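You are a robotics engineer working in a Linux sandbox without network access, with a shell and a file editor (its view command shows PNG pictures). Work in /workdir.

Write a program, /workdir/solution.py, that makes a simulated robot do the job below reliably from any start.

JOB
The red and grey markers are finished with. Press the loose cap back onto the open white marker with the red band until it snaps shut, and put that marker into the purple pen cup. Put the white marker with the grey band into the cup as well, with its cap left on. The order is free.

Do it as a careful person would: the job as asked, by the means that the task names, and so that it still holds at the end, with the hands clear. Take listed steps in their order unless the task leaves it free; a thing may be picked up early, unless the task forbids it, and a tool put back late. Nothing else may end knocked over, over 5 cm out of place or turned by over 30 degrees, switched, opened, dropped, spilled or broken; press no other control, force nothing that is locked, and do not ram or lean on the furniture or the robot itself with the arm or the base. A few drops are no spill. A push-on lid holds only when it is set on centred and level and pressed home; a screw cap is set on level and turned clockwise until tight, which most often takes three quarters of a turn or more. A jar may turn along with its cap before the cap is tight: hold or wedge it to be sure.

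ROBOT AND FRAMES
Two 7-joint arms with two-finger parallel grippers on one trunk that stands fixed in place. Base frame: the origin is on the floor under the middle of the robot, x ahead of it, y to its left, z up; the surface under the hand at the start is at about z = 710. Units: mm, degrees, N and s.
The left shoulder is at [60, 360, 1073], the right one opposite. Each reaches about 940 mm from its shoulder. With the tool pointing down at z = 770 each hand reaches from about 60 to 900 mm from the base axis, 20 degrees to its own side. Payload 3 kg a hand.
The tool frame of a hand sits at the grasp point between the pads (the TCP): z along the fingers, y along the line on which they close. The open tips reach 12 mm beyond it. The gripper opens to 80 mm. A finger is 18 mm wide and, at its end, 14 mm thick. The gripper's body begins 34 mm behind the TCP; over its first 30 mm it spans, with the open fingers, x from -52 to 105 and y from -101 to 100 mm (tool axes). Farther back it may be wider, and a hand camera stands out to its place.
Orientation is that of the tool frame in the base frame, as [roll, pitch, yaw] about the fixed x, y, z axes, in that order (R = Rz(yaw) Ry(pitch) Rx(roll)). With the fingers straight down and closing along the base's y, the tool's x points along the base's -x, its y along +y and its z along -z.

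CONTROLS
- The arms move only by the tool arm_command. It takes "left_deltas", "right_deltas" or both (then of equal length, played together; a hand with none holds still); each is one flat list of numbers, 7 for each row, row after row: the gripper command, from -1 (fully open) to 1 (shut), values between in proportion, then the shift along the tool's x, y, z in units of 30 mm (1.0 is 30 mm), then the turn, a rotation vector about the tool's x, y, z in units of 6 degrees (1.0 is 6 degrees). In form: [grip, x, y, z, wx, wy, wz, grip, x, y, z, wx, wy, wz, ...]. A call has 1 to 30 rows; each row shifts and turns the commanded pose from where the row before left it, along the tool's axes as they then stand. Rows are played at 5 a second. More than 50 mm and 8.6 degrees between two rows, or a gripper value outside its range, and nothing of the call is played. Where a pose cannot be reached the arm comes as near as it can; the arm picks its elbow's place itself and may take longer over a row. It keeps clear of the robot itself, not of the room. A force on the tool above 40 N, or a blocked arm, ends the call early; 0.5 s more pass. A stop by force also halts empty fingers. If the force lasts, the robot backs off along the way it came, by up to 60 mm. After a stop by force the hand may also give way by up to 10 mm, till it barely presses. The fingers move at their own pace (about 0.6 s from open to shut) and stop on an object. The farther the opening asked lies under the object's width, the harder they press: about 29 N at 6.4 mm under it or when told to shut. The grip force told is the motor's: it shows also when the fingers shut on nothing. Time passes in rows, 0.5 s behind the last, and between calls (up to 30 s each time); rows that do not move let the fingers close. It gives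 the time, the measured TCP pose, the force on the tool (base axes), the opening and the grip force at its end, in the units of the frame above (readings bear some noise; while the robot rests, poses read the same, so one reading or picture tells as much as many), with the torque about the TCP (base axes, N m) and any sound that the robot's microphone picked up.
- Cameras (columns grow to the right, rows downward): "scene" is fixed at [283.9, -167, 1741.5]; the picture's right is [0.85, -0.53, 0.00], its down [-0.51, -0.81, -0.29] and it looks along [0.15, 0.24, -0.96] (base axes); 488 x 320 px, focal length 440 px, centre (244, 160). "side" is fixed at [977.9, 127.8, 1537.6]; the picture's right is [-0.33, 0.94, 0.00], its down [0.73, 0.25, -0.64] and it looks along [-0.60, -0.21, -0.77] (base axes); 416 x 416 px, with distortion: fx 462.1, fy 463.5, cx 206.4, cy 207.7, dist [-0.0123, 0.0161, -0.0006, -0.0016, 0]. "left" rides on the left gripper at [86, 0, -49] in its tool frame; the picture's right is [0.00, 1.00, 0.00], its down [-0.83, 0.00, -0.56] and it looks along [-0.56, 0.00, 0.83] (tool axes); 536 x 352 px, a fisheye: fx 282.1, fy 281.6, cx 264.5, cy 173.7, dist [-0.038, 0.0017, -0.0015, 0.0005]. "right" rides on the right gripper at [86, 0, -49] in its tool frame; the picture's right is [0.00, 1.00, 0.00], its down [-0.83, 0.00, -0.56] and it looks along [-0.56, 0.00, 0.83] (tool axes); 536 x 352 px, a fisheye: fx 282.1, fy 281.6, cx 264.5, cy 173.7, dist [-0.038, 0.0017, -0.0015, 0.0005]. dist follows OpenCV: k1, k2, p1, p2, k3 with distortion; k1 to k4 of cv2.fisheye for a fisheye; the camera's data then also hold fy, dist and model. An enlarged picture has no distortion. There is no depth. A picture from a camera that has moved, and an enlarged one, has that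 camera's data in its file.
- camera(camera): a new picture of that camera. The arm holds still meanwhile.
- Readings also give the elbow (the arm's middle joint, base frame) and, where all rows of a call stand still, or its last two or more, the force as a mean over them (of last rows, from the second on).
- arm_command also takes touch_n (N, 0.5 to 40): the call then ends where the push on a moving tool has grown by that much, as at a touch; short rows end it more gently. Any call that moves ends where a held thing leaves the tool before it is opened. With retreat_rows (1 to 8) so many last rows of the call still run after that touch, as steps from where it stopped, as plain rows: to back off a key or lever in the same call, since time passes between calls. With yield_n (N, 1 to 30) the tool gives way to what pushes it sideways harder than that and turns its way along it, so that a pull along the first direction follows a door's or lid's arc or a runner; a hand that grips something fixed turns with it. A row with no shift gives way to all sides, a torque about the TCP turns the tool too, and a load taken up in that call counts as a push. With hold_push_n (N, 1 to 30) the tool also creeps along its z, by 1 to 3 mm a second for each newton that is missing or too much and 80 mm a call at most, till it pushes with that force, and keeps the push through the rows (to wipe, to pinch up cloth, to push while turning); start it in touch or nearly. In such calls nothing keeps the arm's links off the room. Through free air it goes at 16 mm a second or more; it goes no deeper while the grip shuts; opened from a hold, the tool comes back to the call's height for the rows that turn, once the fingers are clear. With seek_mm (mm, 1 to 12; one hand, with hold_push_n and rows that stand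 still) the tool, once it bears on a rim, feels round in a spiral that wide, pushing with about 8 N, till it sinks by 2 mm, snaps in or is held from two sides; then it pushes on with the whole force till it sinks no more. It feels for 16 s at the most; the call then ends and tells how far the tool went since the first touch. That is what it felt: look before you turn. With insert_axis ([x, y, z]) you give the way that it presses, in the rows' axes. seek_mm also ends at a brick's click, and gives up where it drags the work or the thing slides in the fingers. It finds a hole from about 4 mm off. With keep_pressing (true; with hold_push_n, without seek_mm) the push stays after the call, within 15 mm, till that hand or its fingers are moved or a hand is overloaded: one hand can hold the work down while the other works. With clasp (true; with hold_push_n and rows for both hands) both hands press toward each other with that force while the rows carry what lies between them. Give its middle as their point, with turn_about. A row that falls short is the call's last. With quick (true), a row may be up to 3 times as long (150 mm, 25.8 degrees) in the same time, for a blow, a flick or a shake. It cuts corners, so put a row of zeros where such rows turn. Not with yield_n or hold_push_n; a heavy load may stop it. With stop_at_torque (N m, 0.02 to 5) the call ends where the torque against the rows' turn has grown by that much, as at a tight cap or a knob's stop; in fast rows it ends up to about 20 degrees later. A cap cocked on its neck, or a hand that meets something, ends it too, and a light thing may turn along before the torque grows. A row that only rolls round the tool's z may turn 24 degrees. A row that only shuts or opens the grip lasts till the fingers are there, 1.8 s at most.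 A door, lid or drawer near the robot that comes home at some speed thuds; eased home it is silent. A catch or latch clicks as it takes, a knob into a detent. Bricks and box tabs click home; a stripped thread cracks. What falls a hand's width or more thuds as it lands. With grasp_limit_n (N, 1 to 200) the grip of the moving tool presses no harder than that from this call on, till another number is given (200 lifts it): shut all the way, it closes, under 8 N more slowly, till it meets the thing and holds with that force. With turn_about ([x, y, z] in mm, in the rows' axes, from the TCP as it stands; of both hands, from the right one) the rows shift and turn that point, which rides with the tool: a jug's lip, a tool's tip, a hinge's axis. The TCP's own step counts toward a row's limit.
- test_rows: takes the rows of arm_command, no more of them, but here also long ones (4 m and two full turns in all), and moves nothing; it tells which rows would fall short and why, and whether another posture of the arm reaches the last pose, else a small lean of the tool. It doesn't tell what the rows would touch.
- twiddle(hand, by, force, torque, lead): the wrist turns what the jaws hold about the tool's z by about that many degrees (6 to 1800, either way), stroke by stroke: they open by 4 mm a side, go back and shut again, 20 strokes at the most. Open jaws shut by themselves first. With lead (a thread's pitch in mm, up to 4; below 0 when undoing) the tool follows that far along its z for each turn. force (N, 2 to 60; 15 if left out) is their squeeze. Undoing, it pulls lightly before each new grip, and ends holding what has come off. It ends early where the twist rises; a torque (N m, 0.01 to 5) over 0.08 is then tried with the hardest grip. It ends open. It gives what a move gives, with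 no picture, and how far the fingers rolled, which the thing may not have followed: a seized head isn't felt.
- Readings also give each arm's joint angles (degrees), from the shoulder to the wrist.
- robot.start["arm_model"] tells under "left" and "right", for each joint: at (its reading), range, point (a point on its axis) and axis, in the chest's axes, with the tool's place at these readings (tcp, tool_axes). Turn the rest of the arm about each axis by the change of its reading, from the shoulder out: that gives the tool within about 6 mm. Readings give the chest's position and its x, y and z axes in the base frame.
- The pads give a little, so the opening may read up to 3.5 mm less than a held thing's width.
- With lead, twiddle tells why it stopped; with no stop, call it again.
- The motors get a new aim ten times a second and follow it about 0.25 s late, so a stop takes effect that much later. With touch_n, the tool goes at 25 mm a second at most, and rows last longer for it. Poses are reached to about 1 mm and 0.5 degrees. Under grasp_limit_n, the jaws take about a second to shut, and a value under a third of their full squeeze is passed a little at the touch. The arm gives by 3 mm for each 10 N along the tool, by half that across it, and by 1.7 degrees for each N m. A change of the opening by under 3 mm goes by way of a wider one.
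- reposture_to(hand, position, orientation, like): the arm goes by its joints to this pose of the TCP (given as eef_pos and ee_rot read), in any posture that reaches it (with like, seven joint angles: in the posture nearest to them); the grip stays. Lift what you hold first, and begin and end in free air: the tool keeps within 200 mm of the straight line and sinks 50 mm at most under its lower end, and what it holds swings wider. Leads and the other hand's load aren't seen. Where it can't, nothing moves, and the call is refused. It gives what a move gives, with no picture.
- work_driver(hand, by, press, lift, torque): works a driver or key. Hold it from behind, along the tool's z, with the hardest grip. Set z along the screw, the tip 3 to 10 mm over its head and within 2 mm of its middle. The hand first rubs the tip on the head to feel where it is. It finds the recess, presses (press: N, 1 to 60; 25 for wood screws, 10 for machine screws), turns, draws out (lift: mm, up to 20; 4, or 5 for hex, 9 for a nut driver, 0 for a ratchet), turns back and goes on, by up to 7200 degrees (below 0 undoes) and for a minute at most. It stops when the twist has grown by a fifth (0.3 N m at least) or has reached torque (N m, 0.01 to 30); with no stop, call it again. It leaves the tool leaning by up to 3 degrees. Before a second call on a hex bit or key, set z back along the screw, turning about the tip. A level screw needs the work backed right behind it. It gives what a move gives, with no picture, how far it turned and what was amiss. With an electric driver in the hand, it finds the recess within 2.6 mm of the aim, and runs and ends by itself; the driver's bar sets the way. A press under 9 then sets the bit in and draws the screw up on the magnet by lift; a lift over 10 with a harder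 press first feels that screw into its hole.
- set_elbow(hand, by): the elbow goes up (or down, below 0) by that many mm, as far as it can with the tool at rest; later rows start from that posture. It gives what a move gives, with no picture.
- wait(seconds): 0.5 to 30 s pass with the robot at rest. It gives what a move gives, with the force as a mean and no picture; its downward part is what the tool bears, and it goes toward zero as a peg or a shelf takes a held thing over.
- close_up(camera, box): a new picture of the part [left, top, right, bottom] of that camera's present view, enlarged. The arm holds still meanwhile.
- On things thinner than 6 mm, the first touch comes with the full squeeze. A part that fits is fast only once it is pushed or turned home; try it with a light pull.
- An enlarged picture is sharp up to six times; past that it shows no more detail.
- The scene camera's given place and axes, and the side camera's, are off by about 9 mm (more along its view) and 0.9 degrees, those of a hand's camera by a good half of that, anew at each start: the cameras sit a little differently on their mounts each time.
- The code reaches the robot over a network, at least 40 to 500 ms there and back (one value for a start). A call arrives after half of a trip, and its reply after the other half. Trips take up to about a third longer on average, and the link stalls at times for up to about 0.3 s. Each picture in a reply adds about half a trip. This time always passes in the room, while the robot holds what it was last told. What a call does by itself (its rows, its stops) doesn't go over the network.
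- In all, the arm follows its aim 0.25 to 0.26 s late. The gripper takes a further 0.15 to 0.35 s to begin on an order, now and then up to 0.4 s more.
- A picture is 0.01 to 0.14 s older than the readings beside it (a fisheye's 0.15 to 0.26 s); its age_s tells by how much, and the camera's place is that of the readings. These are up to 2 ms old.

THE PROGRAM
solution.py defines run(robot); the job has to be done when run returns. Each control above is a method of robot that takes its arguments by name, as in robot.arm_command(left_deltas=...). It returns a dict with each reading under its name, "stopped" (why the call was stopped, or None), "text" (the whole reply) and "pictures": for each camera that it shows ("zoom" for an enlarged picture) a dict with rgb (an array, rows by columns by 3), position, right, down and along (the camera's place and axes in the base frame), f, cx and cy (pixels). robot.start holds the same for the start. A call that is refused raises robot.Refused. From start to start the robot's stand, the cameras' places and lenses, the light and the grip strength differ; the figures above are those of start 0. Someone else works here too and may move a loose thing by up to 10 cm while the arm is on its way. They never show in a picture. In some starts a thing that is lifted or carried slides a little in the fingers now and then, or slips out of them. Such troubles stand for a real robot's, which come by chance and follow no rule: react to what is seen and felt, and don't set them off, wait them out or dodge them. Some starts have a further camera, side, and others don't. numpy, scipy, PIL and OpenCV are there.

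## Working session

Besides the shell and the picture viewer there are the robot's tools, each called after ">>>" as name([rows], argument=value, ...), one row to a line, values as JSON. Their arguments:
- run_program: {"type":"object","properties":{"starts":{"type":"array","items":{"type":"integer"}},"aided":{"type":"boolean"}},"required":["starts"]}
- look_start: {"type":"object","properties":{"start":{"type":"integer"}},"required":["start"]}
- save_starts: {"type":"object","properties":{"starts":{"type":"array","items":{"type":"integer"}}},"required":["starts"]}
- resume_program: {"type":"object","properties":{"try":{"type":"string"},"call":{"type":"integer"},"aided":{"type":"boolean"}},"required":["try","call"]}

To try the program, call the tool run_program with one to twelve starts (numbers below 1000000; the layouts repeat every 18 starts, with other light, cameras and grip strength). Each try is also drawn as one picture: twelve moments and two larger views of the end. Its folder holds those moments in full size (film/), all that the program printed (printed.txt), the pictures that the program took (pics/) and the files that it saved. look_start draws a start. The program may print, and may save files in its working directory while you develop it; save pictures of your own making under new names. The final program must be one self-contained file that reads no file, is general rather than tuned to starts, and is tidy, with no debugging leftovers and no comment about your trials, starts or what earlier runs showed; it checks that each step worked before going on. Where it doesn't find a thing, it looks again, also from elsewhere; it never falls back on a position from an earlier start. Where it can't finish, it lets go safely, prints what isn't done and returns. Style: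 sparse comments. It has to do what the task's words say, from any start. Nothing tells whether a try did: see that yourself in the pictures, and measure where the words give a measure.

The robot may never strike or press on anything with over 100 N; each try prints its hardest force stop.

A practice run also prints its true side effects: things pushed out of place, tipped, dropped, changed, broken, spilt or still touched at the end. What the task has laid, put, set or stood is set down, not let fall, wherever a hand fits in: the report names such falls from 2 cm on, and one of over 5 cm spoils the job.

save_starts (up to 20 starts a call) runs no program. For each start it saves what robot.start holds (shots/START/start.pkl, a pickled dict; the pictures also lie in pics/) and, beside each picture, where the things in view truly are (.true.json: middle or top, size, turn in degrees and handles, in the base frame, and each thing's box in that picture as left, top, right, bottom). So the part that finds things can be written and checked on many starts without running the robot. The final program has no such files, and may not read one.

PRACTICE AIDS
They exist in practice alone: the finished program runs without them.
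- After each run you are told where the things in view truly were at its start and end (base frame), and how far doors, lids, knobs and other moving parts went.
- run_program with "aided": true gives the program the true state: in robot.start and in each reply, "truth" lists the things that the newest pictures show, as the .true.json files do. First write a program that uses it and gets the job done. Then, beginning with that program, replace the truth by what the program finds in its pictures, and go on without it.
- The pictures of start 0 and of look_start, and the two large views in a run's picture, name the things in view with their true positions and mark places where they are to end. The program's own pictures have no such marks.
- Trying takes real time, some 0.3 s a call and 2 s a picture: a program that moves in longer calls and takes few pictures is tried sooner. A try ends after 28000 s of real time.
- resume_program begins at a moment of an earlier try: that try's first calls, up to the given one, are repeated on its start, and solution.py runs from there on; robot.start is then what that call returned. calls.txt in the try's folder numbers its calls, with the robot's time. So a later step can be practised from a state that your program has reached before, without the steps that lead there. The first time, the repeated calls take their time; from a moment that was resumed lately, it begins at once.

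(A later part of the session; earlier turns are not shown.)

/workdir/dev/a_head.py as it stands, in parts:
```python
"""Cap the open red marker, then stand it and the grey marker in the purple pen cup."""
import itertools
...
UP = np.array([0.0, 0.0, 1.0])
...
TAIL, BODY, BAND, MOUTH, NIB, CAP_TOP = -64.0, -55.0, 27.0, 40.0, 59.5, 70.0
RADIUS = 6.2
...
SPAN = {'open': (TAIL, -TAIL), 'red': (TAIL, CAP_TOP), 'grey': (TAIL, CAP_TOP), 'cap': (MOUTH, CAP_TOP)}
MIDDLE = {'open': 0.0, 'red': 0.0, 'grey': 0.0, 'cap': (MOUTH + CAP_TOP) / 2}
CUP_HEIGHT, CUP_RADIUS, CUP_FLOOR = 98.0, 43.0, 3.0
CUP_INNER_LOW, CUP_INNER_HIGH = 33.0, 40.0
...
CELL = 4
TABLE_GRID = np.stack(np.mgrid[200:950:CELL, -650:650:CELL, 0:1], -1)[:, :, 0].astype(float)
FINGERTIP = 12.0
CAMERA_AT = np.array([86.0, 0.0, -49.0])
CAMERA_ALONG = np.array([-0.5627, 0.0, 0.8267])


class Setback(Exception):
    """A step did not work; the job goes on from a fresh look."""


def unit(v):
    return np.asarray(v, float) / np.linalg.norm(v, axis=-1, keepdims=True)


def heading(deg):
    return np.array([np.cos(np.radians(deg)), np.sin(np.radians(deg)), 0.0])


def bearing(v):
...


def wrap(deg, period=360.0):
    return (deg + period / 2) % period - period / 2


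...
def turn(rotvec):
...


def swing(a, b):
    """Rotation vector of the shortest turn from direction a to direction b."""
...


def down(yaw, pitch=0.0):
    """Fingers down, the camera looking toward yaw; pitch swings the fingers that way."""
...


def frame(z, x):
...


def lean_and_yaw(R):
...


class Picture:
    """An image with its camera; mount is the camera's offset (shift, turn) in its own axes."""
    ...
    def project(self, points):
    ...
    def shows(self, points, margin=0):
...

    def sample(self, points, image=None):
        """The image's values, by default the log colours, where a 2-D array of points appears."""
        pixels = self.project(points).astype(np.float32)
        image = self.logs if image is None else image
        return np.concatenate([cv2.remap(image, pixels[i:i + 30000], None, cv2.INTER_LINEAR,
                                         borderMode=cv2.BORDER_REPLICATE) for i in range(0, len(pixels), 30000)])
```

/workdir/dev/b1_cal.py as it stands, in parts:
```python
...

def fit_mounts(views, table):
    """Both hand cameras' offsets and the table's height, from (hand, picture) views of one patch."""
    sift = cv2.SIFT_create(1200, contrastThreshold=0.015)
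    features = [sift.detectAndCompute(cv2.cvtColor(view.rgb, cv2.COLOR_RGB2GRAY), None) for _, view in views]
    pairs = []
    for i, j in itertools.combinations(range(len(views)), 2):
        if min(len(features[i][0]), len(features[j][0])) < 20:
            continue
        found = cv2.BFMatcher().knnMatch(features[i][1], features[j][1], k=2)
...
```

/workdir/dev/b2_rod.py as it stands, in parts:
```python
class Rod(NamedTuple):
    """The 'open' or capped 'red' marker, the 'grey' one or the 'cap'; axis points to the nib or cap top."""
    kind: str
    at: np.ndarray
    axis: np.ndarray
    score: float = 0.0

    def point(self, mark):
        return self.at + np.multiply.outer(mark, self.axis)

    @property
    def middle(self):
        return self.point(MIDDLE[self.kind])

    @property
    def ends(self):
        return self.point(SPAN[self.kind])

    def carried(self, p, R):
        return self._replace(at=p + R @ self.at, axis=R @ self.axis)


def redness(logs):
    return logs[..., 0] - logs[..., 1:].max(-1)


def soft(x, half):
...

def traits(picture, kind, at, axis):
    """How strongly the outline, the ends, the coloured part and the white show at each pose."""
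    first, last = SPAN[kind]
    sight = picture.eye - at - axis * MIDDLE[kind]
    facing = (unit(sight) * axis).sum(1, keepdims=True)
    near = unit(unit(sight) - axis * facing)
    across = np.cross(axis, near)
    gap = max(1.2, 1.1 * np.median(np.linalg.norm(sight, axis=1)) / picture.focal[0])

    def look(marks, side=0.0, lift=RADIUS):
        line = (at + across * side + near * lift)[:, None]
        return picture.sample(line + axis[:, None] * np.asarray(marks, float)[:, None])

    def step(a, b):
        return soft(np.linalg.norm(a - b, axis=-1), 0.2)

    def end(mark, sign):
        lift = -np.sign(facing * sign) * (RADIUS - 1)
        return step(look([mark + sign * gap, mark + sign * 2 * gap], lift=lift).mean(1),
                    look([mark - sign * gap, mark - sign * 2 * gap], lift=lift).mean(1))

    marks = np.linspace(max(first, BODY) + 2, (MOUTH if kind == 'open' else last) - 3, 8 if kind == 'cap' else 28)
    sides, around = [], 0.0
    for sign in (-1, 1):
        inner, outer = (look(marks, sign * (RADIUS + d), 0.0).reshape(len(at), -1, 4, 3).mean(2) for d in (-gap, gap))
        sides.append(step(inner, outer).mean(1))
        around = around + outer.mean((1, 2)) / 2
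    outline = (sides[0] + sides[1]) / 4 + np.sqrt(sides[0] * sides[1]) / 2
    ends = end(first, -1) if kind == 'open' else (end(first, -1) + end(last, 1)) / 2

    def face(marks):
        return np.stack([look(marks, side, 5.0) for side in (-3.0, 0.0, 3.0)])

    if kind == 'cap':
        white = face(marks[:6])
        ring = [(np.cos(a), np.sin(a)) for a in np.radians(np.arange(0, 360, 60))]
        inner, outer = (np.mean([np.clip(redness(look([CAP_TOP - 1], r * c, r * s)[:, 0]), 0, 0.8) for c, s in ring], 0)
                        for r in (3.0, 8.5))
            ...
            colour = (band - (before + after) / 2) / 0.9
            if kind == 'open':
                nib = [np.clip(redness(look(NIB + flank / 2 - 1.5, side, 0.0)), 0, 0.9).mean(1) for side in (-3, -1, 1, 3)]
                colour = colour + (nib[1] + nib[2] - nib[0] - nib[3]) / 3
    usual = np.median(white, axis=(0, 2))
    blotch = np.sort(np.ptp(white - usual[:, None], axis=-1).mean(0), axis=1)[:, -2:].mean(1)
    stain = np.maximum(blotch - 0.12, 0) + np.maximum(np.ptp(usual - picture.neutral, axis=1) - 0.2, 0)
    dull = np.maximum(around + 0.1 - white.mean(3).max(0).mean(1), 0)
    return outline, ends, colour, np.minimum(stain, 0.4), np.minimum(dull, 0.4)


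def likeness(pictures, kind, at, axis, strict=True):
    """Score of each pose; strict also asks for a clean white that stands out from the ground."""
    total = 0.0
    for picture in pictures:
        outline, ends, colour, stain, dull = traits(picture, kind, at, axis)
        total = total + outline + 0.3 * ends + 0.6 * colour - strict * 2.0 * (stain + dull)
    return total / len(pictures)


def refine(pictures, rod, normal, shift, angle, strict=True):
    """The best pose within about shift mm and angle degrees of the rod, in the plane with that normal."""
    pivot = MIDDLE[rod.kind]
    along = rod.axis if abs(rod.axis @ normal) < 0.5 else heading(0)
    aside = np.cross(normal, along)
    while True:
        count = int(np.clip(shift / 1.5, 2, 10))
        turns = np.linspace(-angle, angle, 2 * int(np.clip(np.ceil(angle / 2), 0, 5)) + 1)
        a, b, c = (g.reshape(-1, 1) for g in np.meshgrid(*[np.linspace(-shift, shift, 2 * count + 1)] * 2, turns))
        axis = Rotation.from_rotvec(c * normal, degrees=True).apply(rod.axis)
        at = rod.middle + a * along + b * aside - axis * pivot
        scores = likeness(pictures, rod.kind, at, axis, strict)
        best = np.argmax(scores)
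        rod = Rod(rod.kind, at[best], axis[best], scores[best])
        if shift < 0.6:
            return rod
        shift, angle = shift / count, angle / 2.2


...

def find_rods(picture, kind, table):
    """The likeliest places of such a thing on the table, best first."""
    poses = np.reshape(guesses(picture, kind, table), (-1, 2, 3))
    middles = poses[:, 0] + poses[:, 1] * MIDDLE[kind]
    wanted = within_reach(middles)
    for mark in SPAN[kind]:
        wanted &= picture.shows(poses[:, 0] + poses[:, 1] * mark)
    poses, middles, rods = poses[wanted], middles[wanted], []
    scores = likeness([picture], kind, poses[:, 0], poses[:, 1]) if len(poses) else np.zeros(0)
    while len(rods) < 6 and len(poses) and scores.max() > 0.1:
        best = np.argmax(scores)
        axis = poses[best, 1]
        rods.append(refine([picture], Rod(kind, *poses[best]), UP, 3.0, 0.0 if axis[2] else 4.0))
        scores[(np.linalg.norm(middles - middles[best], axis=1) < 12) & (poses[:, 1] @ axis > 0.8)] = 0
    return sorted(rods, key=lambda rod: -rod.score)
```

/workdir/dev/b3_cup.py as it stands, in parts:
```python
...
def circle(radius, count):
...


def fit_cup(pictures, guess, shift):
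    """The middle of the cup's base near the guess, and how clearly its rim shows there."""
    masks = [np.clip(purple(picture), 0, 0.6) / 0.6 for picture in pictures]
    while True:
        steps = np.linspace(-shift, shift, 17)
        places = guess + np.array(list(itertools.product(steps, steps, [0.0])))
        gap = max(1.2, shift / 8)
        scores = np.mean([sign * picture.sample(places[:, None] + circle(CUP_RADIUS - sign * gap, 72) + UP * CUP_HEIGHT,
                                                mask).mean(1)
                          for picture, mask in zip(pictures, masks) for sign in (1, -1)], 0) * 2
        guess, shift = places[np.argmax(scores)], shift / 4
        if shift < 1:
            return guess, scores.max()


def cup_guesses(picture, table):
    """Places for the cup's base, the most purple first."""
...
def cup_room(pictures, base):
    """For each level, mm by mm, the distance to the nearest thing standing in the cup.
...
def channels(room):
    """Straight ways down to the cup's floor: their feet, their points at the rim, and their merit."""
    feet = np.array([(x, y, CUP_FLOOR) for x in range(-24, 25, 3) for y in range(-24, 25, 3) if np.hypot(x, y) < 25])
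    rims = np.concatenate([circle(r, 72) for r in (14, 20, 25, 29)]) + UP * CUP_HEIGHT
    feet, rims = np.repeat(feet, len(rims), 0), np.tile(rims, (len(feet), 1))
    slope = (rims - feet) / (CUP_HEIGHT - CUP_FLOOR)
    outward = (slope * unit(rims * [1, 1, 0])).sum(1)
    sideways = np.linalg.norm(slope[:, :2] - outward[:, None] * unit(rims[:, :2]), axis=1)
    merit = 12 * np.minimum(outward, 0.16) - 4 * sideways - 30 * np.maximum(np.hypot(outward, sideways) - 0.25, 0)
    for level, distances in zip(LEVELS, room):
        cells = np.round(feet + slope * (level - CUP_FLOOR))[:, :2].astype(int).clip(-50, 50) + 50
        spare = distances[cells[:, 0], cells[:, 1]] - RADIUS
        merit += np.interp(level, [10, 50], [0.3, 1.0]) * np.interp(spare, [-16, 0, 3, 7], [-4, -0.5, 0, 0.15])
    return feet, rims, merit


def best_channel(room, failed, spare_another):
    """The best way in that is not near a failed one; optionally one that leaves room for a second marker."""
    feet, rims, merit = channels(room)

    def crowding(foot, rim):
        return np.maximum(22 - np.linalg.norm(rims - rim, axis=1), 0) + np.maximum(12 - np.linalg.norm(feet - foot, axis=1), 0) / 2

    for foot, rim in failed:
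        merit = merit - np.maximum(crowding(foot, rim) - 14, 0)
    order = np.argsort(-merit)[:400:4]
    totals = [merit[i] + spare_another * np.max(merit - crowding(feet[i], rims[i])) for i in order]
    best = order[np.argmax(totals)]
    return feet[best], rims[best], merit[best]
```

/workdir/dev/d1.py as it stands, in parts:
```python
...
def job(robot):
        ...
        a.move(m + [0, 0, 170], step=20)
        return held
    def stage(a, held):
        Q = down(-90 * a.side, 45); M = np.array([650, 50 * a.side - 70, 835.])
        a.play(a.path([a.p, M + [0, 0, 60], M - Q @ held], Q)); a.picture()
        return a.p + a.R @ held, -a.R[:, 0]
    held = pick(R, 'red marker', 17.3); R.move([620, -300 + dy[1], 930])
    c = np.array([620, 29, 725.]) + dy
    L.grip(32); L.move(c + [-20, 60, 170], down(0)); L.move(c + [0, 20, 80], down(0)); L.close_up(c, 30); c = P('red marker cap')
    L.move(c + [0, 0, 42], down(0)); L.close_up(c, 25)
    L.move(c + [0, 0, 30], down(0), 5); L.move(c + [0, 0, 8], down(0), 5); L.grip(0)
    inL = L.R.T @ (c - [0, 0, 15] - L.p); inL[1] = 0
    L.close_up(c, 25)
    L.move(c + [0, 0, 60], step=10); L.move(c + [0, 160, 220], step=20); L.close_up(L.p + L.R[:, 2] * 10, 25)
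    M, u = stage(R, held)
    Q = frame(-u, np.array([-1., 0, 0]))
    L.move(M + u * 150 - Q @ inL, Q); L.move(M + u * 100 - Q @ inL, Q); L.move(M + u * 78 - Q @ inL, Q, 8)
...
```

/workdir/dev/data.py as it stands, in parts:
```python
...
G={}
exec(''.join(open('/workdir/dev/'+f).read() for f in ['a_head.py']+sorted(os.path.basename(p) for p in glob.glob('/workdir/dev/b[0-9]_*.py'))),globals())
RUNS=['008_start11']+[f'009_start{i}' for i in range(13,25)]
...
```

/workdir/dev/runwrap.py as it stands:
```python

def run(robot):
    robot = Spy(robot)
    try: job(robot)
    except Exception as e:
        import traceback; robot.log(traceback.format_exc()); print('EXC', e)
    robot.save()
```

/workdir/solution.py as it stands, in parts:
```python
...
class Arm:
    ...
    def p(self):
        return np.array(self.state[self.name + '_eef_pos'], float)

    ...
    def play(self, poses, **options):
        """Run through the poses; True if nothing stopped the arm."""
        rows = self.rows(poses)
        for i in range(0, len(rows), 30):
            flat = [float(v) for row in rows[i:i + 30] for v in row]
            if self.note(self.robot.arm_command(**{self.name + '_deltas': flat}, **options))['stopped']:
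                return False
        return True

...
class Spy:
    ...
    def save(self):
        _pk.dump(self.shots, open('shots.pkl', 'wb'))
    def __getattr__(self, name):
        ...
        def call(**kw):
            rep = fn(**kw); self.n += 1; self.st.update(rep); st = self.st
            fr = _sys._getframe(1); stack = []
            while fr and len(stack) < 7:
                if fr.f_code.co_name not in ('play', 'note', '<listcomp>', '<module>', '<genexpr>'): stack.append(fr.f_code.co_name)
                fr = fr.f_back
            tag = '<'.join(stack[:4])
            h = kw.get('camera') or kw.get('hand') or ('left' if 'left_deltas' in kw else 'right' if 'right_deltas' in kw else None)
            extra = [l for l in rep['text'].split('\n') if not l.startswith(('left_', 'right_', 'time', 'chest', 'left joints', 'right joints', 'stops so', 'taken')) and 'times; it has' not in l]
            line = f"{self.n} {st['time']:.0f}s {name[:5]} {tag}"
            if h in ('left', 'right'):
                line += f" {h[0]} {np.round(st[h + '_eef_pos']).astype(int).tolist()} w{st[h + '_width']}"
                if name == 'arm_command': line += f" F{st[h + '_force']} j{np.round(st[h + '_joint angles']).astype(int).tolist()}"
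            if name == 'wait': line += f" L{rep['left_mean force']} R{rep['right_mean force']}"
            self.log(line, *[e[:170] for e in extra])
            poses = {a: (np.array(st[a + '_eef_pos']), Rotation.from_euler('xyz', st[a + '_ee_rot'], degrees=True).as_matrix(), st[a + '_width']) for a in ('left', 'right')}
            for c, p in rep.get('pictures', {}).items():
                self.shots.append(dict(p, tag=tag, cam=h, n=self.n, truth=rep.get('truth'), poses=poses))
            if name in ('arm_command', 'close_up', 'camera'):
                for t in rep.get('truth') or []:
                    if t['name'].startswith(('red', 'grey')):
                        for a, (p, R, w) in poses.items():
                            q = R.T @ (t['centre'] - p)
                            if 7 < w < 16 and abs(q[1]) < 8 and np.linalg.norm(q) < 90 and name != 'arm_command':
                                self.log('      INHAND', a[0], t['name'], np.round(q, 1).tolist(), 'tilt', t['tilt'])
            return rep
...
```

View /workdir/v/a.png

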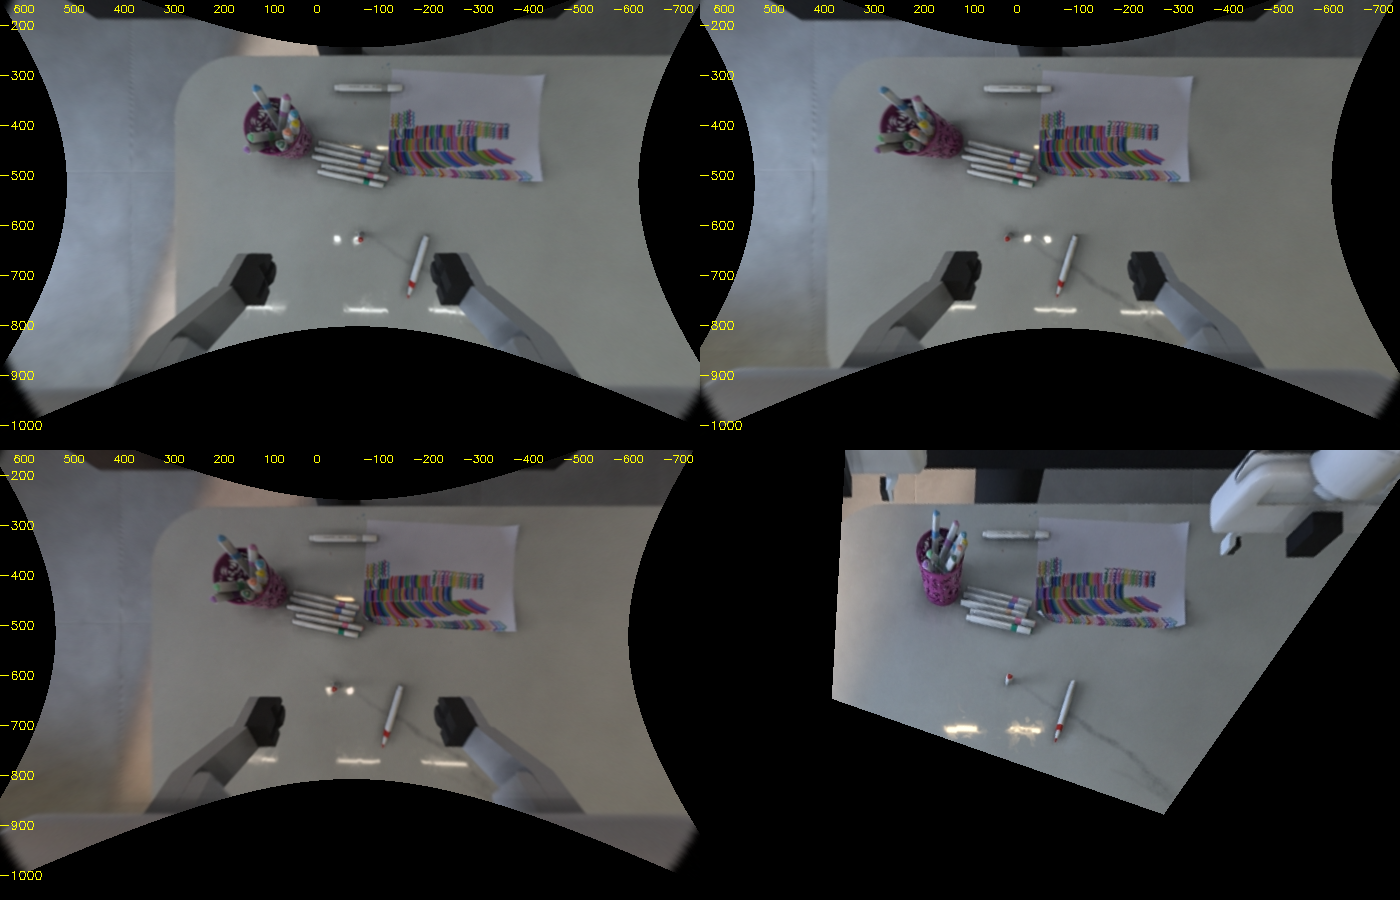

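```bash
cd /workdir/dev; mkdir -p old; cp a_head.py b*.py c_arm.py spy.py runwrap.py old/
python - <<'E'
import re
s=open('a_head.py').read()
s=s.replace('''CAMERA_ALONG = np.array([-0.5627, 0.0, 0.8267])
''','''CAMERA_ALONG = np.array([-0.5627, 0.0, 0.8267])
HAND = np.array([*itertools.product((-33, 33), range(-102, 103, 34), (-34, -105)),
                 *itertools.product((60, 107), (-25, 25), (-28, -75)),
                 *itertools.product((-54,), (-25, 25), (-30, -60)),
                 *itertools.product((-45, 45), (-45, 45), (-150, -200, -250))], float)
''')
s=s.replace('''class Setback(Exception):
    """A step did not work; the job goes on from a fresh look."""
''','''class Setback(Exception):
    """A step did not work; the job goes on from a fresh look."""


class Hopeless(Setback):
    """Trying again would not help."""
''')
s=s.replace('''def wrap(deg''','''def apart(a, b):
    """Distance as seen from above."""
    return np.linalg.norm((a - b)[..., :2], axis=-1)


def at_height(p, z):
    return np.array([p[0], p[1], z])


def wrap(deg''')
open('a_head.py','w').write(s)

s=open('b2_rod.py').read()
s=s.replace('''    def carried(self, p, R):
        return self._replace(at=p + R @ self.at, axis=R @ self.axis)
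''','''    @property
    def lengthwise(self):
        return abs(self.axis[2]) > 0.7

    def carried(self, p, R):
        return self._replace(at=p + R @ self.at, axis=R @ self.axis)

    def between_fingers(self, p, R):
        """The rod in the tool's frame once the fingers have centred it."""
        return self._replace(at=R.T @ (self.at - p) * [1, 0, 1], axis=unit(R.T @ self.axis * [1, 0, 1]))

    def tool_pose(self, R, at, axis):
        """The tool pose nearest to R that brings this held rod to that place and direction."""
        R = turn(swing(R @ self.axis, axis)) @ R
        return at - R @ self.at, R
''')
s=s.replace('''def traits(picture, kind, at, axis):
    """How strongly the outline, the ends, the coloured part and the white show at each pose."""
    first, last = SPAN[kind]
''','''def traits(picture, kind, at, axis, hidden):
    """How strongly the outline, the ends, the coloured part and the white show at each pose."""
    first, last = SPAN[kind]
''')
s=s.replace("marks = np.linspace(max(first, BODY) + 2,","marks = np.linspace(max(first, BODY, hidden) + 2,")
s=s.replace('''    ends = end(first, -1) if kind == 'open' else (end(first, -1) + end(last, 1)) / 2
''','''    ends = [end(first, -1)] * (hidden <= first) + [end(last, 1)] * (kind != 'open')
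''')
s=s.replace("return outline, ends, colour,","return outline, np.mean(ends or [outline], 0), colour,")
s=s.replace('''def likeness(pictures, kind, at, axis, strict=True):
    """Score of each pose; strict also asks for a clean white that stands out from the ground."""''','''def likeness(pictures, kind, at, axis, strict=True, hidden=TAIL):
    """Score of each pose, from the mark hidden upward; strict also asks for a clean, bright white."""''')
s=s.replace("traits(picture, kind, at, axis)\n","traits(picture, kind, at, axis, hidden)\n")
s=s.replace("def refine(pictures, rod, normal, shift, angle, strict=True):","def refine(pictures, rod, normal, shift, angle, **options):")
s=s.replace("scores = likeness(pictures, rod.kind, at, axis, strict)","scores = likeness(pictures, rod.kind, at, axis, **options)")
open('b2_rod.py','w').write(s)

s=open('b3_cup.py').read()
s=s.replace("merit = 12 * np.minimum(outward, 0.16) - 4 * sideways","merit = np.interp(outward, [-0.2, 0, 0.16], [-6, 0, 2]) - 4 * sideways")
s=s.replace("np.interp(level, [10, 50], [0.3, 1.0])","np.interp(level, [10, 60], [0.2, 1.0])")
s=s.replace("return feet[best], rims[best], merit[best]","return feet[best], rims[best]")
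s+='''

def stands_in_cup(pictures, kind, base):
    """How well the upper part of such a marker shows among those in the cup."""
    feet = np.concatenate([circle(8, 3), circle(24, 8)]) + UP * CUP_FLOOR
    tops = np.array([(x, y, 122.0) for x in range(-54, 55, 3) for y in range(-54, 55, 3)])
    feet, tops = np.repeat(feet, len(tops), 0), np.tile(tops, (len(feet), 1))
    axis = unit(tops - feet)
    inside = apart(feet + axis * (CUP_HEIGHT - CUP_FLOOR) / axis[:, 2:], np.zeros(3)) < CUP_INNER_HIGH - 3
    at, axis = (base + feet - axis * TAIL)[inside], axis[inside]
    scores = likeness(pictures, kind, at, axis, hidden=BAND - 10)
    best = np.argmax(scores)
    return refine(pictures, Rod(kind, at[best], axis[best]), UP, 2.0, 0.0, hidden=BAND - 10)
'''
open('b3_cup.py','w').write(s)
E
cat > c_arm.py <<'E'


class Arm:
    """One arm with its camera; load is the rod that it holds, in the tool's frame."""

    def __init__(self, job, name):
        self.job, self.name = job, name
        self.side = 1 if name == 'left' else -1
        self.shoulder = np.add(job.state['chest position'], job.state['arm_model'][name]['point'][0])
        self.posture = list(job.state[name + '_joint angles'])
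        self.lens = dict(job.state['pictures'][name])
        self.mount = np.zeros(6)
        self.opening = 80.0
        self.yaw = 0.0
        self.load = None

    @property
    def other(self):
        return self.job.arms[self.name == 'left']

    @property
    def p(self):
        return np.array(self.job.state[self.name + '_eef_pos'], float)

    @property
    def R(self):
        return Rotation.from_euler('xyz', self.job.state[self.name + '_ee_rot'], degrees=True).as_matrix()

    @property
    def width(self):
        return self.job.state[self.name + '_width']

    @property
    def holding(self):
        return self.opening == 0 and 7.0 < self.width < 16.0

    @property
    def held(self):
        return self.load.carried(self.p, self.R)

    def stretch(self, p, R):
        """Distance from the shoulder to the wrist at this pose."""
        line = p - 210 * R[:, 2] - self.shoulder
        along = line @ R[:, 2]
        return np.hypot(along, np.linalg.norm(line - along * R[:, 2]) - 88)

    def wrist_turn(self, p, R):
        """How far the last joint would stand from the middle of its range, and the yaw it takes."""
        middle = bearing(p - self.shoulder) - 45 * self.side
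        off = wrap(lean_and_yaw(R)[1] - middle)
        return abs(off), middle + off

    def play(self, poses, **options):
        """Run through the poses; True if nothing stopped the arm."""
        for i in range(0, len(poses), 30):
            rows, p, R = [], self.p, self.R
            for q, Q in poses[i:i + 30]:
                spin = Rotation.from_matrix(R.T @ Q).as_rotvec(degrees=True)
                rows += [1 - self.opening / 40, *(R.T @ (q - p) / 30), *(spin / 6)]
                p, R = q, Q
            if self.job.call('arm_command', **{self.name + '_deltas': [float(v) for v in rows]}, **options)['stopped']:
                return False
            if np.linalg.norm(self.p - p) > 10 or np.trace(self.R.T @ R) < 2.99:
                return False
        return True

    def path(self, corners, R, step):
        """Poses along the corners that end at rest, turning the way the wrist allows."""
        points = np.array([self.p, *corners], float)
        lean0, lean1 = lean_and_yaw(self.R)[0], lean_and_yaw(R)[0]
        spin = self.wrist_turn(points[-1], R)[1] - self.yaw
        if abs(wrap(spin)) < 30:
            spin = wrap(spin)
        legs = np.linalg.norm(np.diff(points, axis=0), axis=1) / step + 1e-6
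        main = len(legs) // 2
        legs[main] = max(legs[main], (abs(spin) + np.degrees(np.linalg.norm(lean1 - lean0))) / 6.5)
        marks = np.r_[0, np.cumsum(legs)]
        pace = np.r_[0.5, np.ones(int(marks[-1])), 0.5, 0.2]
        poses = []
        for t in np.cumsum(pace) / pace.sum() * marks[-1]:
            k = np.clip((t - marks[main]) / legs[main], 0, 1)
            place = np.array([np.interp(t, marks, axis) for axis in points.T])
            poses.append((place, turn(lean0 + k * (lean1 - lean0)) @ down(self.yaw + k * spin)))
        return poses

    def move(self, p, R, step=20.0, **options):
        return self.play(self.path([p], R, step), **options)

    def back_off(self, distance):
        return self.move(self.p - self.R[:, 2] * distance, self.R, 10.0)

    def settle(self, p, R):
        for _ in range(3):
            if np.linalg.norm(p - self.p) > 0.7:
                self.move(self.p + 0.8 * (p - self.p), R, 3.0)

    def grip(self, opening):
        self.opening = opening
        for _ in range(3):
            if abs(self.width - opening) < 2.0 or self.holding:
                break
            self.play([(self.p, self.R)])

    def release(self, opening):
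        self.job.last_seen[self.load.kind], self.load = self.held.middle, None
        self.grip(opening)

    def camera(self, data):
        """The picture, placed by the tool's reading."""
        return Picture({**data, 'position': self.p + self.R @ CAMERA_AT}, self.mount)

    def picture(self):
        return self.camera(self.job.call('camera', camera=self.name)['pictures'][self.name])

    def close_up(self, points, margin):
        """An enlarged picture of the points and margin mm around them."""
        right, along = self.R[:, 1], self.R @ CAMERA_ALONG
        camera = self.camera({**self.lens, 'right': right, 'down': np.cross(along, right), 'along': along})
        points = np.atleast_2d(points)
        pixels = camera.project(points)
        pad = margin * camera.focal[0] / np.linalg.norm(points - camera.eye, axis=1).min()
        half = np.clip(np.ptp(pixels, axis=0).max() / 2 + pad, 40, camera.size.min() / 2 - 1)
        middle = np.clip((pixels.min(0) + pixels.max(0)) / 2, half, camera.size - half)
        box = [int(v) for v in (*(middle - half), *(middle + half))]
        return self.camera(self.job.call('close_up', camera=self.name, box=box)['pictures']['zoom'])
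E
cat > e_job.py <<'E'


NAMES = {'open': 'the open red marker', 'red': 'the red marker', 'grey': 'the grey marker', 'cap': 'the loose cap'}
CONVINCING = {'open': 1.1, 'red': 1.1, 'grey': 1.2, 'cap': 0.9}
OUTLOOKS = [(560, 0), (650, -170), (650, 170), (420, -120), (420, 120), (500, -400), (500, 400)]
OVERHEAD = down(0, -34)


class Job:
    def __init__(self, robot):
        self.robot, self.state, self.heard = robot, dict(robot.start), ''
        self.arms = [Arm(self, 'left'), Arm(self, 'right')]
        self.table = 710.0
        self.cup = self.cup_views = None
        self.last_seen, self.blocked = {}, []
        self.tries = 0

    def call(self, control, **arguments):
        try:
            reply = getattr(self.robot, control)(**arguments)
        except self.robot.Refused as refusal:
            raise Setback(f'the robot refused a move ({refusal})')
        self.state.update(reply)
        self.heard += str(reply.get('heard', ''))
        for arm in self.arms:
            arm.yaw += wrap(lean_and_yaw(arm.R)[1] - arm.yaw)
        for arm in self.arms:
            if arm.load and not arm.holding:
                kind, self.last_seen[arm.load.kind], arm.load = arm.load.kind, arm.held.middle, None
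                raise Setback(f'{NAMES[kind]} slipped out')
        return reply

    def persist(self, step, *arguments):
        """Run the step until it has worked; returns what stood in its way, or None."""
        for self.tries in range(10):
            try:
                if self.tries:
                    self.disengage()
                return step(*arguments)
            except Hopeless as setback:
                return str(setback)
            except Setback as setback:
                trouble = str(setback)
        return trouble

    def carrier(self, kind):
        return next((arm for arm in self.arms if arm.load and arm.load.kind == kind), None)

    # Getting about

    def fits(self, points, clearance):
        near_cup = False if self.cup is None else apart(points, self.cup) < 62 + clearance / 2
        return (points[:, 2] > self.table + clearance / 2 + np.where(near_cup, 138, clearance / 2)).all()

    def travel(self, arm, p, R):
        """Up, across and down, no higher than the things on the table require."""
        shape = np.vstack([HAND, np.array([[0, -1, 0], [0, 1, 0]]) * (arm.opening / 2 + 14) + UP * FINGERTIP,
                           *([arm.load.point(np.linspace(*SPAN[arm.load.kind], 6))] if arm.load else [])])
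        for height in max(arm.p[2], p[2]) + np.arange(0, 300, 10):
            poses = arm.path([at_height(arm.p, height), at_height(p, height), p], R, 22.0 if arm.load else 35.0)
            if all(self.fits(q + shape @ Q.T, 30) for q, Q in poses if q[2] > height - 1):
                break
        return arm.play(poses)

    def go(self, arm, p, R):
        if not self.travel(arm, p, R):
            raise Setback(f'the {arm.name} hand did not get to its place')

    def park(self, arm):
        home = np.array([480.0, 520.0 * arm.side, self.table + 290])
        if np.linalg.norm(arm.p - home) > 20:
            self.travel(arm, home, down(0))
            if abs(self.state[arm.name + '_joint angles'][0] - arm.posture[0]) > 35 or apart(arm.p, home) > 20:
                self.call('reposture_to', hand=arm.name, position=home.tolist(), orientation=[180, 0, 180], like=arm.posture)

    def make_way(self, arm, place):
        """Keep this arm clear of the other one's work at that place."""
        if not arm.load:
            self.park(arm)
        elif (arm.p - place)[1] * arm.side < 200:
            self.go(arm, np.array([max(arm.p[0], 560), place[1] + 220 * arm.side, max(arm.p[2], self.table + 70)]), arm.R)

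    def disengage(self):
        close = np.linalg.norm(self.arms[0].p - self.arms[1].p) < 150
        for arm in sorted(self.arms, key=lambda arm: bool(arm.load and not arm.load.lengthwise)):
            if not arm.load:
                arm.grip(max(arm.opening, 22.0))
            if close or arm.p[2] < self.table + (45 if arm.load else 170):
                arm.back_off(60)

    # Looking

    def look_at(self, target, distance, R=OVERHEAD, arm=None):
        """Bring the camera of a free hand to look at the target."""
        p = target - R @ (CAMERA_ALONG * distance + CAMERA_AT)
        arm = arm or min(self.arms, key=lambda arm: (arm.load is not None, arm.stretch(p, R)))
        self.make_way(arm.other, p)
        self.travel(arm, p, R)
        return arm

    def calibrate(self):
        """Find the hand cameras' offsets and the table's height on a richly patterned patch."""
        picture = self.look_at(at_height(OUTLOOKS[0], self.table), 400).picture()
        ground = TABLE_GRID + UP * self.table
        pattern = picture.sample(ground, ndimage.gaussian_gradient_magnitude(np.ptp(picture.logs, axis=2), 0.8))
        pattern = ndimage.gaussian_filter(np.minimum(pattern, 0.08) * picture.shows(ground, 5), 40 / CELL)
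        pattern *= np.exp(-(apart(ground, np.array([450.0, 0, 0])) / 400) ** 2)
        for place in cup_guesses(picture, self.table)[:1]:
            pattern *= apart(ground, place) > 200
        patch = ground.reshape(-1, 3)[np.argmax(pattern)]
        views = []
        for hand in (1, 0):
            arm = self.arms[hand]
            for yaw, pitch, distance in (-30, -5, 260), (30, -40, 200), (90, -5, 260), (150, -20, 220):
                self.look_at(patch, distance + 15 * self.tries, down(-arm.side * (yaw - 15 * self.tries), pitch), arm)
                views.append((hand, arm.close_up(patch, distance / 2)))
        fit = fit_mounts(views, self.table)
        if fit is not None:
            (self.arms[0].mount, self.arms[1].mount), self.table = fit
        elif self.tries < 2:
            raise Setback('the cameras could not be matched')

    def find_cup(self):
        for outlook in [None] * (self.cup is not None) + OUTLOOKS:
            places = [self.cup] if outlook is None else cup_guesses(
                self.look_at(at_height(outlook, self.table), 400).picture(), self.table)
            for place in places:
                arm = self.look_at(place + UP * 60, 260)
                place, clarity = fit_cup([arm.close_up(place + UP * CUP_HEIGHT, 110)], place, 64.0)
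                if clarity > 0.25:
                    self.cup = place
                    return arm
        raise Hopeless('the purple cup was not found')

    def survey_cup(self):
        """Look into the cup from all sides."""
        arm, views = self.find_cup(), []
        for offset in [np.zeros(3), *circle(52, 6) @ turn(UP * np.pi / 6)]:
            views.append(self.look_at(self.cup + offset + UP * 60, 240, arm=arm).close_up(self.cup + UP * 70, 68))
        self.cup, _ = fit_cup(views, self.cup, 8.0)
        self.cup_views, self.blocked = views, []

    def in_cup(self, kind):
        self.survey_cup()
        return stands_in_cup(self.cup_views, kind, self.cup).score > 0.0

    def locate(self, kind):
        """Where the thing is on the table, searched for from where it was last."""
        places = [at_height(outlook, self.table) for outlook in OUTLOOKS]
        if kind in self.last_seen:
            last = at_height(self.last_seen[kind], self.table)
            places = [last, *(last + circle(130, 4)), *places]
        for place in filter(within_reach, places):
            arm = self.look_at(place, 300 if kind == 'cap' else 380)
            picture = arm.picture()
            others = [self.cup + UP * np.arange(0, 140, 20)[:, None]]
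            if arm.other.load:
                others.append(arm.other.held.point(np.linspace(*SPAN[arm.other.load.kind], 20)))
            rods = [rod for rod in find_rods(picture, kind, self.table) if rod.score > 0.5 and not any(
                picture.overlaps(rod.middle, points, size) for points, size in zip(others, (45, 12)))]
            rods = [refine([arm.close_up(rod.ends, 20)], rod, UP, 4.5, 0.0 if rod.lengthwise else 6.0) for rod in rods[:3]]
            best = max(rods, key=lambda rod: rod.score, default=None)
            if best and best.score > CONVINCING[kind]:
                self.last_seen[kind] = best.middle
                return best
        raise Hopeless(f'{NAMES[kind]} was not found')

    def measure_load(self, arm, hidden=TAIL):
        """Correct the load's place in the hand by the other hand's camera."""
        picture = arm.other.close_up(arm.held.point([hidden, CAP_TOP]), 20)
        rod = refine([picture], arm.held, arm.R[:, 1], 7.5 + 1.5 * self.tries, 8.0 + 2 * self.tries, strict=False, hidden=hidden)
        if rod.score < 0.7:
            raise Setback(f'{NAMES[rod.kind]} is not where the hand should hold it')
        arm.load = rod.between_fingers(arm.p, arm.R)

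    # Taking and putting down

    def grasp_pose(self, rod, yaw, pitch, mark):
        if rod.lengthwise:
            return rod.point(CAP_TOP - 7.5), down(yaw, pitch)
        R = down(bearing(rod.axis) + yaw, pitch)
        rise = 2.0 - RADIUS + FINGERTIP * abs(R[2, 2]) + 9 * abs(R[2, 0])
        return rod.point(MIDDLE[rod.kind] + mark) + R[:, 2] * rise / R[2, 2], R

    def best_grasp(self, rod):
        """The arm, its grasp, and whether the thing can be worked with as it is then held."""
        options = []
        for arm, flip, skew, pitch, mark in itertools.product(
                self.arms, range(0, 360, 90 if rod.lengthwise else 180), (0, -12, 12, -24, 24), (0, 12, -15, -30),
                (0,) if rod.kind == 'cap' else (0, -12, -24, -40, 20, 40)):
            p, R = self.grasp_pose(rod, flip + skew, pitch, mark)
            stretch, twist = arm.stretch(p, R), arm.wrist_turn(p, R)[0]
            if stretch < 703 and twist < 156 and self.fits(p + HAND @ R.T, 4):
                handy = rod.kind == 'cap' or (flip == 0 and pitch >= 0 and -24 <= mark <= 0)
                cost = (300 * (arm.load is not None) + 100 * (not handy) + 2 * abs(skew) + abs(pitch) + abs(mark) / 2
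                        + stretch / 20 + max(twist - 110, 0) / 2 + rod.lengthwise * abs(wrap(flip)) / 10)
                options.append((cost, arm, (flip + skew, pitch, mark), handy))
        if not options:
            raise Hopeless(f'{NAMES[rod.kind]} is out of reach')
        return min(options, key=lambda option: option[0])[1:]

    def pick(self, arm, rod, grasp):
        self.make_way(arm.other, rod.middle)
        arm.grip(32.0)
        p, R = self.grasp_pose(rod, *grasp)
        self.go(arm, p + UP * 90, R)
        for height in 35, 14:
            seen = refine([arm.close_up(rod.ends, 20) if rod.kind == 'cap' else arm.picture()], rod, UP, 4.5,
                          0.0 if rod.lengthwise else 4.0)
            if seen.score > 0.6:
                rod = seen
            elif not (rod.kind == 'cap' and not rod.lengthwise):
                raise Setback(f'{NAMES[rod.kind]} is no longer where it was')
            p, R = self.grasp_pose(rod, *grasp)
            if not arm.move(p + UP * height, R, 12.0, **({'touch_n': 5} if height < 20 else {})):
                raise Setback(f'the way to {NAMES[rod.kind]} was blocked')
        arm.settle(p + UP * 14, R)
        if arm.move(p + UP * 4, R, 4.0, touch_n=4):
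            arm.move(p, R, 1.5, touch_n=4)
        if arm.p[2] > p[2] + 4:
            raise Setback(f'the way to {NAMES[rod.kind]} was blocked')
        arm.grip(0.0)
        if not arm.holding:
            raise Setback(f'the fingers missed {NAMES[rod.kind]}')
        arm.load = rod.between_fingers(arm.p, arm.R)
        arm.move(arm.p + UP * 50, R, 12.0)

    def lay_down(self, arm):
        """Set the load down where both hands can take it."""
        load = arm.load
        place = np.array([620.0, 60.0 * arm.side, self.table + RADIUS])
        if load.kind == 'cap' and load.lengthwise:
            p, R = load.tool_pose(down(0), place - UP * (MOUTH + RADIUS), UP)
        elif load.lengthwise:
            axis = down(0, -60) @ load.axis
            p, R = load.tool_pose(down(0, -60), place - axis * TAIL, axis)
        else:
            R = down(0 if load.axis[0] < 0 else -180)
            p, R = load.tool_pose(R, place - heading(0) * MIDDLE[load.kind], heading(0))
        self.make_way(arm.other, place)
        self.go(arm, p + UP * 40, R)
        if arm.move(p + UP * 8, R, 6.0, touch_n=3):
            arm.move(p - UP * 3, R, 1.5, touch_n=3)
        arm.release(32.0)
        arm.move(arm.p + UP * 60, R, 10.0)

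    def fetch(self, kind):
        """The arm that holds the thing, picked up if need be."""
        if self.carrier(kind):
            return self.carrier(kind)
        rod = self.locate(kind)
        arm, grasp, handy = self.best_grasp(rod)
        if arm.load:
            self.lay_down(arm)
        self.pick(arm, rod, grasp)
        if not handy:
            self.lay_down(arm)
            raise Setback(f'{NAMES[kind]} lay awkwardly')
        return arm

    # Work between the hands

    def stage(self, arm, height):
        return np.array([620.0, np.clip(arm.held.at[1], -200, 200), self.table + height])

    def line_up(self, holder, grip):
        """Hold the marker up and bring the other hand in line with it; returns that hand's pose for each gap."""
        taker = holder.other
        if grip.lengthwise:
            place, R = self.stage(holder, 90), down(-90 * holder.side, 45)
            facing = frame(R[:, 0], -heading(0))
        else:
            place, R = self.stage(holder, 190), down(-70 * holder.side, 90)
            facing = down(70 * holder.side, 90) if grip.axis[0] < 0 else down(70 * holder.side + 180, -90)

        def pose(gap):
            return grip.tool_pose(facing, holder.held.point(gap), holder.held.axis)

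        self.make_way(taker, place)
        self.go(holder, *holder.load.tool_pose(R, place, -R[:, 0]))
        self.go(taker, *pose(80))
        taker.move(*pose(42), 8.0)
        self.measure_load(holder, hidden=10.0)
        return pose

    def let_go(self, holder):
        """Leave the marker to the other hand."""
        taker = holder.other
        taker.load = holder.held.between_fingers(taker.p, taker.R)
        holder.release(40.0)
        holder.back_off(70)
        self.measure_load(taker)

    def hand_over(self, holder):
        taker = holder.other
        taker.grip(32.0)
        pose = self.line_up(holder, Rod(holder.load.kind, UP * (CAP_TOP - 7), -UP))
        if not taker.move(*pose(0), 5.0, touch_n=5):
            raise Setback('the hand met the marker')
        taker.settle(*pose(0))
        taker.grip(0.0)
        if not taker.holding:
            raise Setback('the fingers missed the marker')
        self.let_go(holder)
        return taker

    def cap_marker(self):
        self.fetch('open')
        taker = self.fetch('cap')
        holder = self.fetch('open')
        pose = self.line_up(holder, taker.load)
        taker.move(*pose(28), 4.0)
        taker.settle(*pose(28))
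        self.heard = ''
        if taker.move(*pose(8), 4.0, touch_n=5) or np.linalg.norm(taker.p - pose(0)[0]) < 12:
            taker.move(*pose(-12), 1.5, touch_n=9)
        taker.move(taker.p + holder.held.axis * 4, taker.R, 2.0)
        if 'snap' not in self.heard and taker.move(*pose(42), 3.0, touch_n=4):
            raise Setback('the cap did not snap on')
        holder.load = holder.load._replace(kind='red')
        if taker.load.lengthwise:
            self.let_go(holder)
        else:
            taker.release(40.0)
            taker.back_off(80)
            self.measure_load(holder, hidden=10.0)

    def insert(self, arm, spare_another):
        foot, rim = best_channel(cup_room(self.cup_views, self.cup), self.blocked, spare_another)
        axis = unit(rim - foot)
        R = min((frame(-axis, heading(bearing(rim) + side)) for side in (90, -90)),
                key=lambda R: arm.wrist_turn(self.cup, R)[0])

        def pose(height):
            return arm.load.tool_pose(R, self.cup + foot + axis * (height - TAIL), axis)

        self.park(arm.other)
        self.go(arm, *pose(158))
        place, clarity = fit_cup([arm.close_up(self.cup + UP * CUP_HEIGHT, 75)], self.cup, 12.0)
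        if clarity < 0.15 or apart(place, self.cup) > 4:
            self.cup_views = None
            raise Setback('the cup has moved')
        arm.settle(*pose(150))
        if arm.move(*pose(36), 8.0, touch_n=4):
            arm.move(*pose(-4), 3.0, touch_n=3)
        if arm.held.point(TAIL)[2] > self.table + CUP_FLOOR + 18:
            self.blocked.append((foot, rim))
            arm.move(*pose(158), 8.0)
            raise Setback('the way into the cup was blocked')
        arm.release(22.0)
        arm.back_off(60)

    def stow(self, kind):
        if not self.carrier(kind) and apart(self.last_seen.get(kind, np.inf), self.cup) < 100 and self.in_cup(kind):
            return
        if self.cup_views is None:
            self.survey_cup()
        arm = self.fetch(kind)
        if not arm.load.lengthwise:
            arm = self.hand_over(arm)
        self.insert(arm, spare_another=kind == 'red')
        if not self.in_cup(kind):
            raise Setback(f'{NAMES[kind]} does not show in the cup')

    def empty_hands(self):
        for arm in self.arms:
            if arm.load:
                self.lay_down(arm)

    def finish(self):
        self.empty_hands()
        for arm in self.arms:
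            self.park(arm)


def run(robot):
    job = Job(robot)
    unready = job.persist(job.calibrate) or job.persist(job.survey_cup)
    uncapped = unready or job.persist(job.cap_marker)
    red_out = uncapped or job.persist(job.stow, 'red')
    job.persist(job.empty_hands)
    grey_out = unready or job.persist(job.stow, 'grey')
    not_clear = job.persist(job.finish)
    for trouble, task in ((uncapped, 'capping the red marker'), (red_out, 'putting the red marker into the cup'),
                          (grey_out, 'putting the grey marker into the cup'), (not_clear, 'clearing the hands')):
        if trouble:
            print(f'Not done: {task}; {trouble}.')
E
python - <<'E'
s=open('/workdir/dev/a_head.py').read()
s=s.replace('''    def sample(self''','''    def overlaps(self, point, others, size):
        """Whether the line of sight to the point passes within size of one of the others."""
        return np.linalg.norm(np.cross(others - self.eye, unit(point - self.eye)), axis=1).min() < size

    def sample(self''')
open('/workdir/dev/a_head.py','w').write(s)
E
cat > spy.py <<'E'


import pickle as _pk, sys as _sys, time as _time
class Spy:
    def __init__(self, robot):
        self._r = robot; self.start = robot.start; self.Refused = robot.Refused
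        self.shots = []; self.f = open('log.txt', 'w'); self.n = 0; self.st = dict(robot.start); self.T = {}
    def log(self, *a):
        print(*a, file=self.f); self.f.flush()
    def save(self):
        _pk.dump(self.shots, open('shots.pkl', 'wb'))
    def __getattr__(self, name):
        fn = getattr(self._r, name)
        def call(**kw):
            rep = fn(**kw); self.n += 1; self.st.update(rep); st = self.st
            fr = _sys._getframe(1); stack = []
            while fr and len(stack) < 7:
                if fr.f_code.co_name not in ('play', 'call', '<listcomp>', '<module>', '<genexpr>', 'persist', 'run', '_run_code', 'go', 'w'): stack.append(fr.f_code.co_name)
                fr = fr.f_back
            tag = '<'.join(stack[:4])
            h = kw.get('camera') or kw.get('hand') or ('left' if 'left_deltas' in kw else 'right' if 'right_deltas' in kw else None)
            extra = [l for l in rep['text'].split('\n') if not l.startswith(('left_', 'right_', 'time', 'chest', 'left joints', 'right joints', 'stops so', 'taken')) and 'times; it has' not in l]
            line = f"{self.n} {st['time']:.0f}s {tag}"
            if h in ('left', 'right'):
                line += f" {h[0]} {np.round(st[h + '_eef_pos']).astype(int).tolist()} w{st[h + '_width']}"
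                if name == 'arm_command': line += f" F{st[h + '_force']} j{np.round(st[h + '_joint angles']).astype(int).tolist()}"
            self.log(line.replace(', ', ','), *[e[:170] for e in extra])
            poses = {a: (np.array(st[a + '_eef_pos']), Rotation.from_euler('xyz', st[a + '_ee_rot'], degrees=True).as_matrix(), st[a + '_width']) for a in ('left', 'right')}
            for c, p in rep.get('pictures', {}).items():
                self.shots.append(dict(p, tag=tag, cam=h, n=self.n, truth=rep.get('truth'), poses=poses, table=_J[0].table if _J else 710, cup=_J[0].cup if _J else None, mount=[a.mount for a in _J[0].arms if a.name == h][0] if _J else None))
            if rep.get('pictures'):
                self.T = {t['name']: np.array(t['centre'], float) for t in rep.get('truth') or []}
            return rep
        return call

_J, _S = [], []
def _r(v, k=1): return np.round(v, k).tolist()
def _wrap(name, show):
    fn = globals()[name]
    def w(*a, **k):
        t = _time.process_time(); out = fn(*a, **k)
        if _sys._getframe(1).f_code.co_name not in ('find_rods', 'stands_in_cup'):
            _S[0].log(f'    {name}', show(out, *a).replace(', ', ','), f'{_time.process_time() - t:.1f}s' * (_time.process_time() - t > 1))
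        return out
    globals()[name] = w
def _rod(r, *a):
    t = _S[0].T.get({'cap': 'red marker cap', 'grey': 'grey marker'}.get(r.kind, 'red marker'))
    return f'{r.kind} {r.score:.2f} {_r(r.middle, 0)} {_r(r.axis, 2)}' + (f' err{_r(r.middle - t)}' if t is not None else '') + (f' moved{_r(r.middle - a[1].middle)} {np.degrees(np.linalg.norm(swing(r.axis, a[1].axis))):.1f}d' if len(a) > 1 and isinstance(a[1], Rod) else '')
_wrap('refine', _rod); _wrap('stands_in_cup', _rod)
_wrap('find_rods', lambda o, *a: ' | '.join(f'{r.score:.2f} {_r(r.middle[:2], 0)}' for r in o[:4]))
_wrap('fit_cup', lambda o, *a: f'{_r(o[0])} {o[1]:.2f}')
_wrap('best_channel', lambda o, *a: f'{_r(o[0][:2])} {_r(o[1][:2])}')
_wrap('fit_mounts', lambda o, *a: 'NONE' if o is None else f'{_r(o[0][:, :3])} {o[1]:.1f}')
def _init(self, *a):
    Exception.__init__(self, *a); _S[0].log('  SETBACK', *a)
Setback.__init__ = _init
_ji = Job.__init__
def _jinit(self, robot): _ji(self, robot); _J[:] = [self]
Job.__init__ = _jinit
_run = run
def run(robot):
    robot = Spy(robot); _S[:] = [robot]
    try: globals().get('dev', _run)(robot)
    except Exception as e:
        import traceback; robot.log(traceback.format_exc()); print('EXC', e)
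    robot.save()
E
cat > build.sh <<'E'
#!/bin/bash
cd /workdir/dev
cat a_head.py b1_cal.py b2_rod.py b3_cup.py c_arm.py e_job.py > core_all.py
if [ "$1" = final ]; then cp core_all.py ../solution.py; else cat core_all.py spy.py "$@" > ../solution.py; fi
python -m py_compile ../solution.py && wc -l ../solution.py
E
chmod +x build.sh; ./build.sh
```

```text
1064 ../solution.py
```

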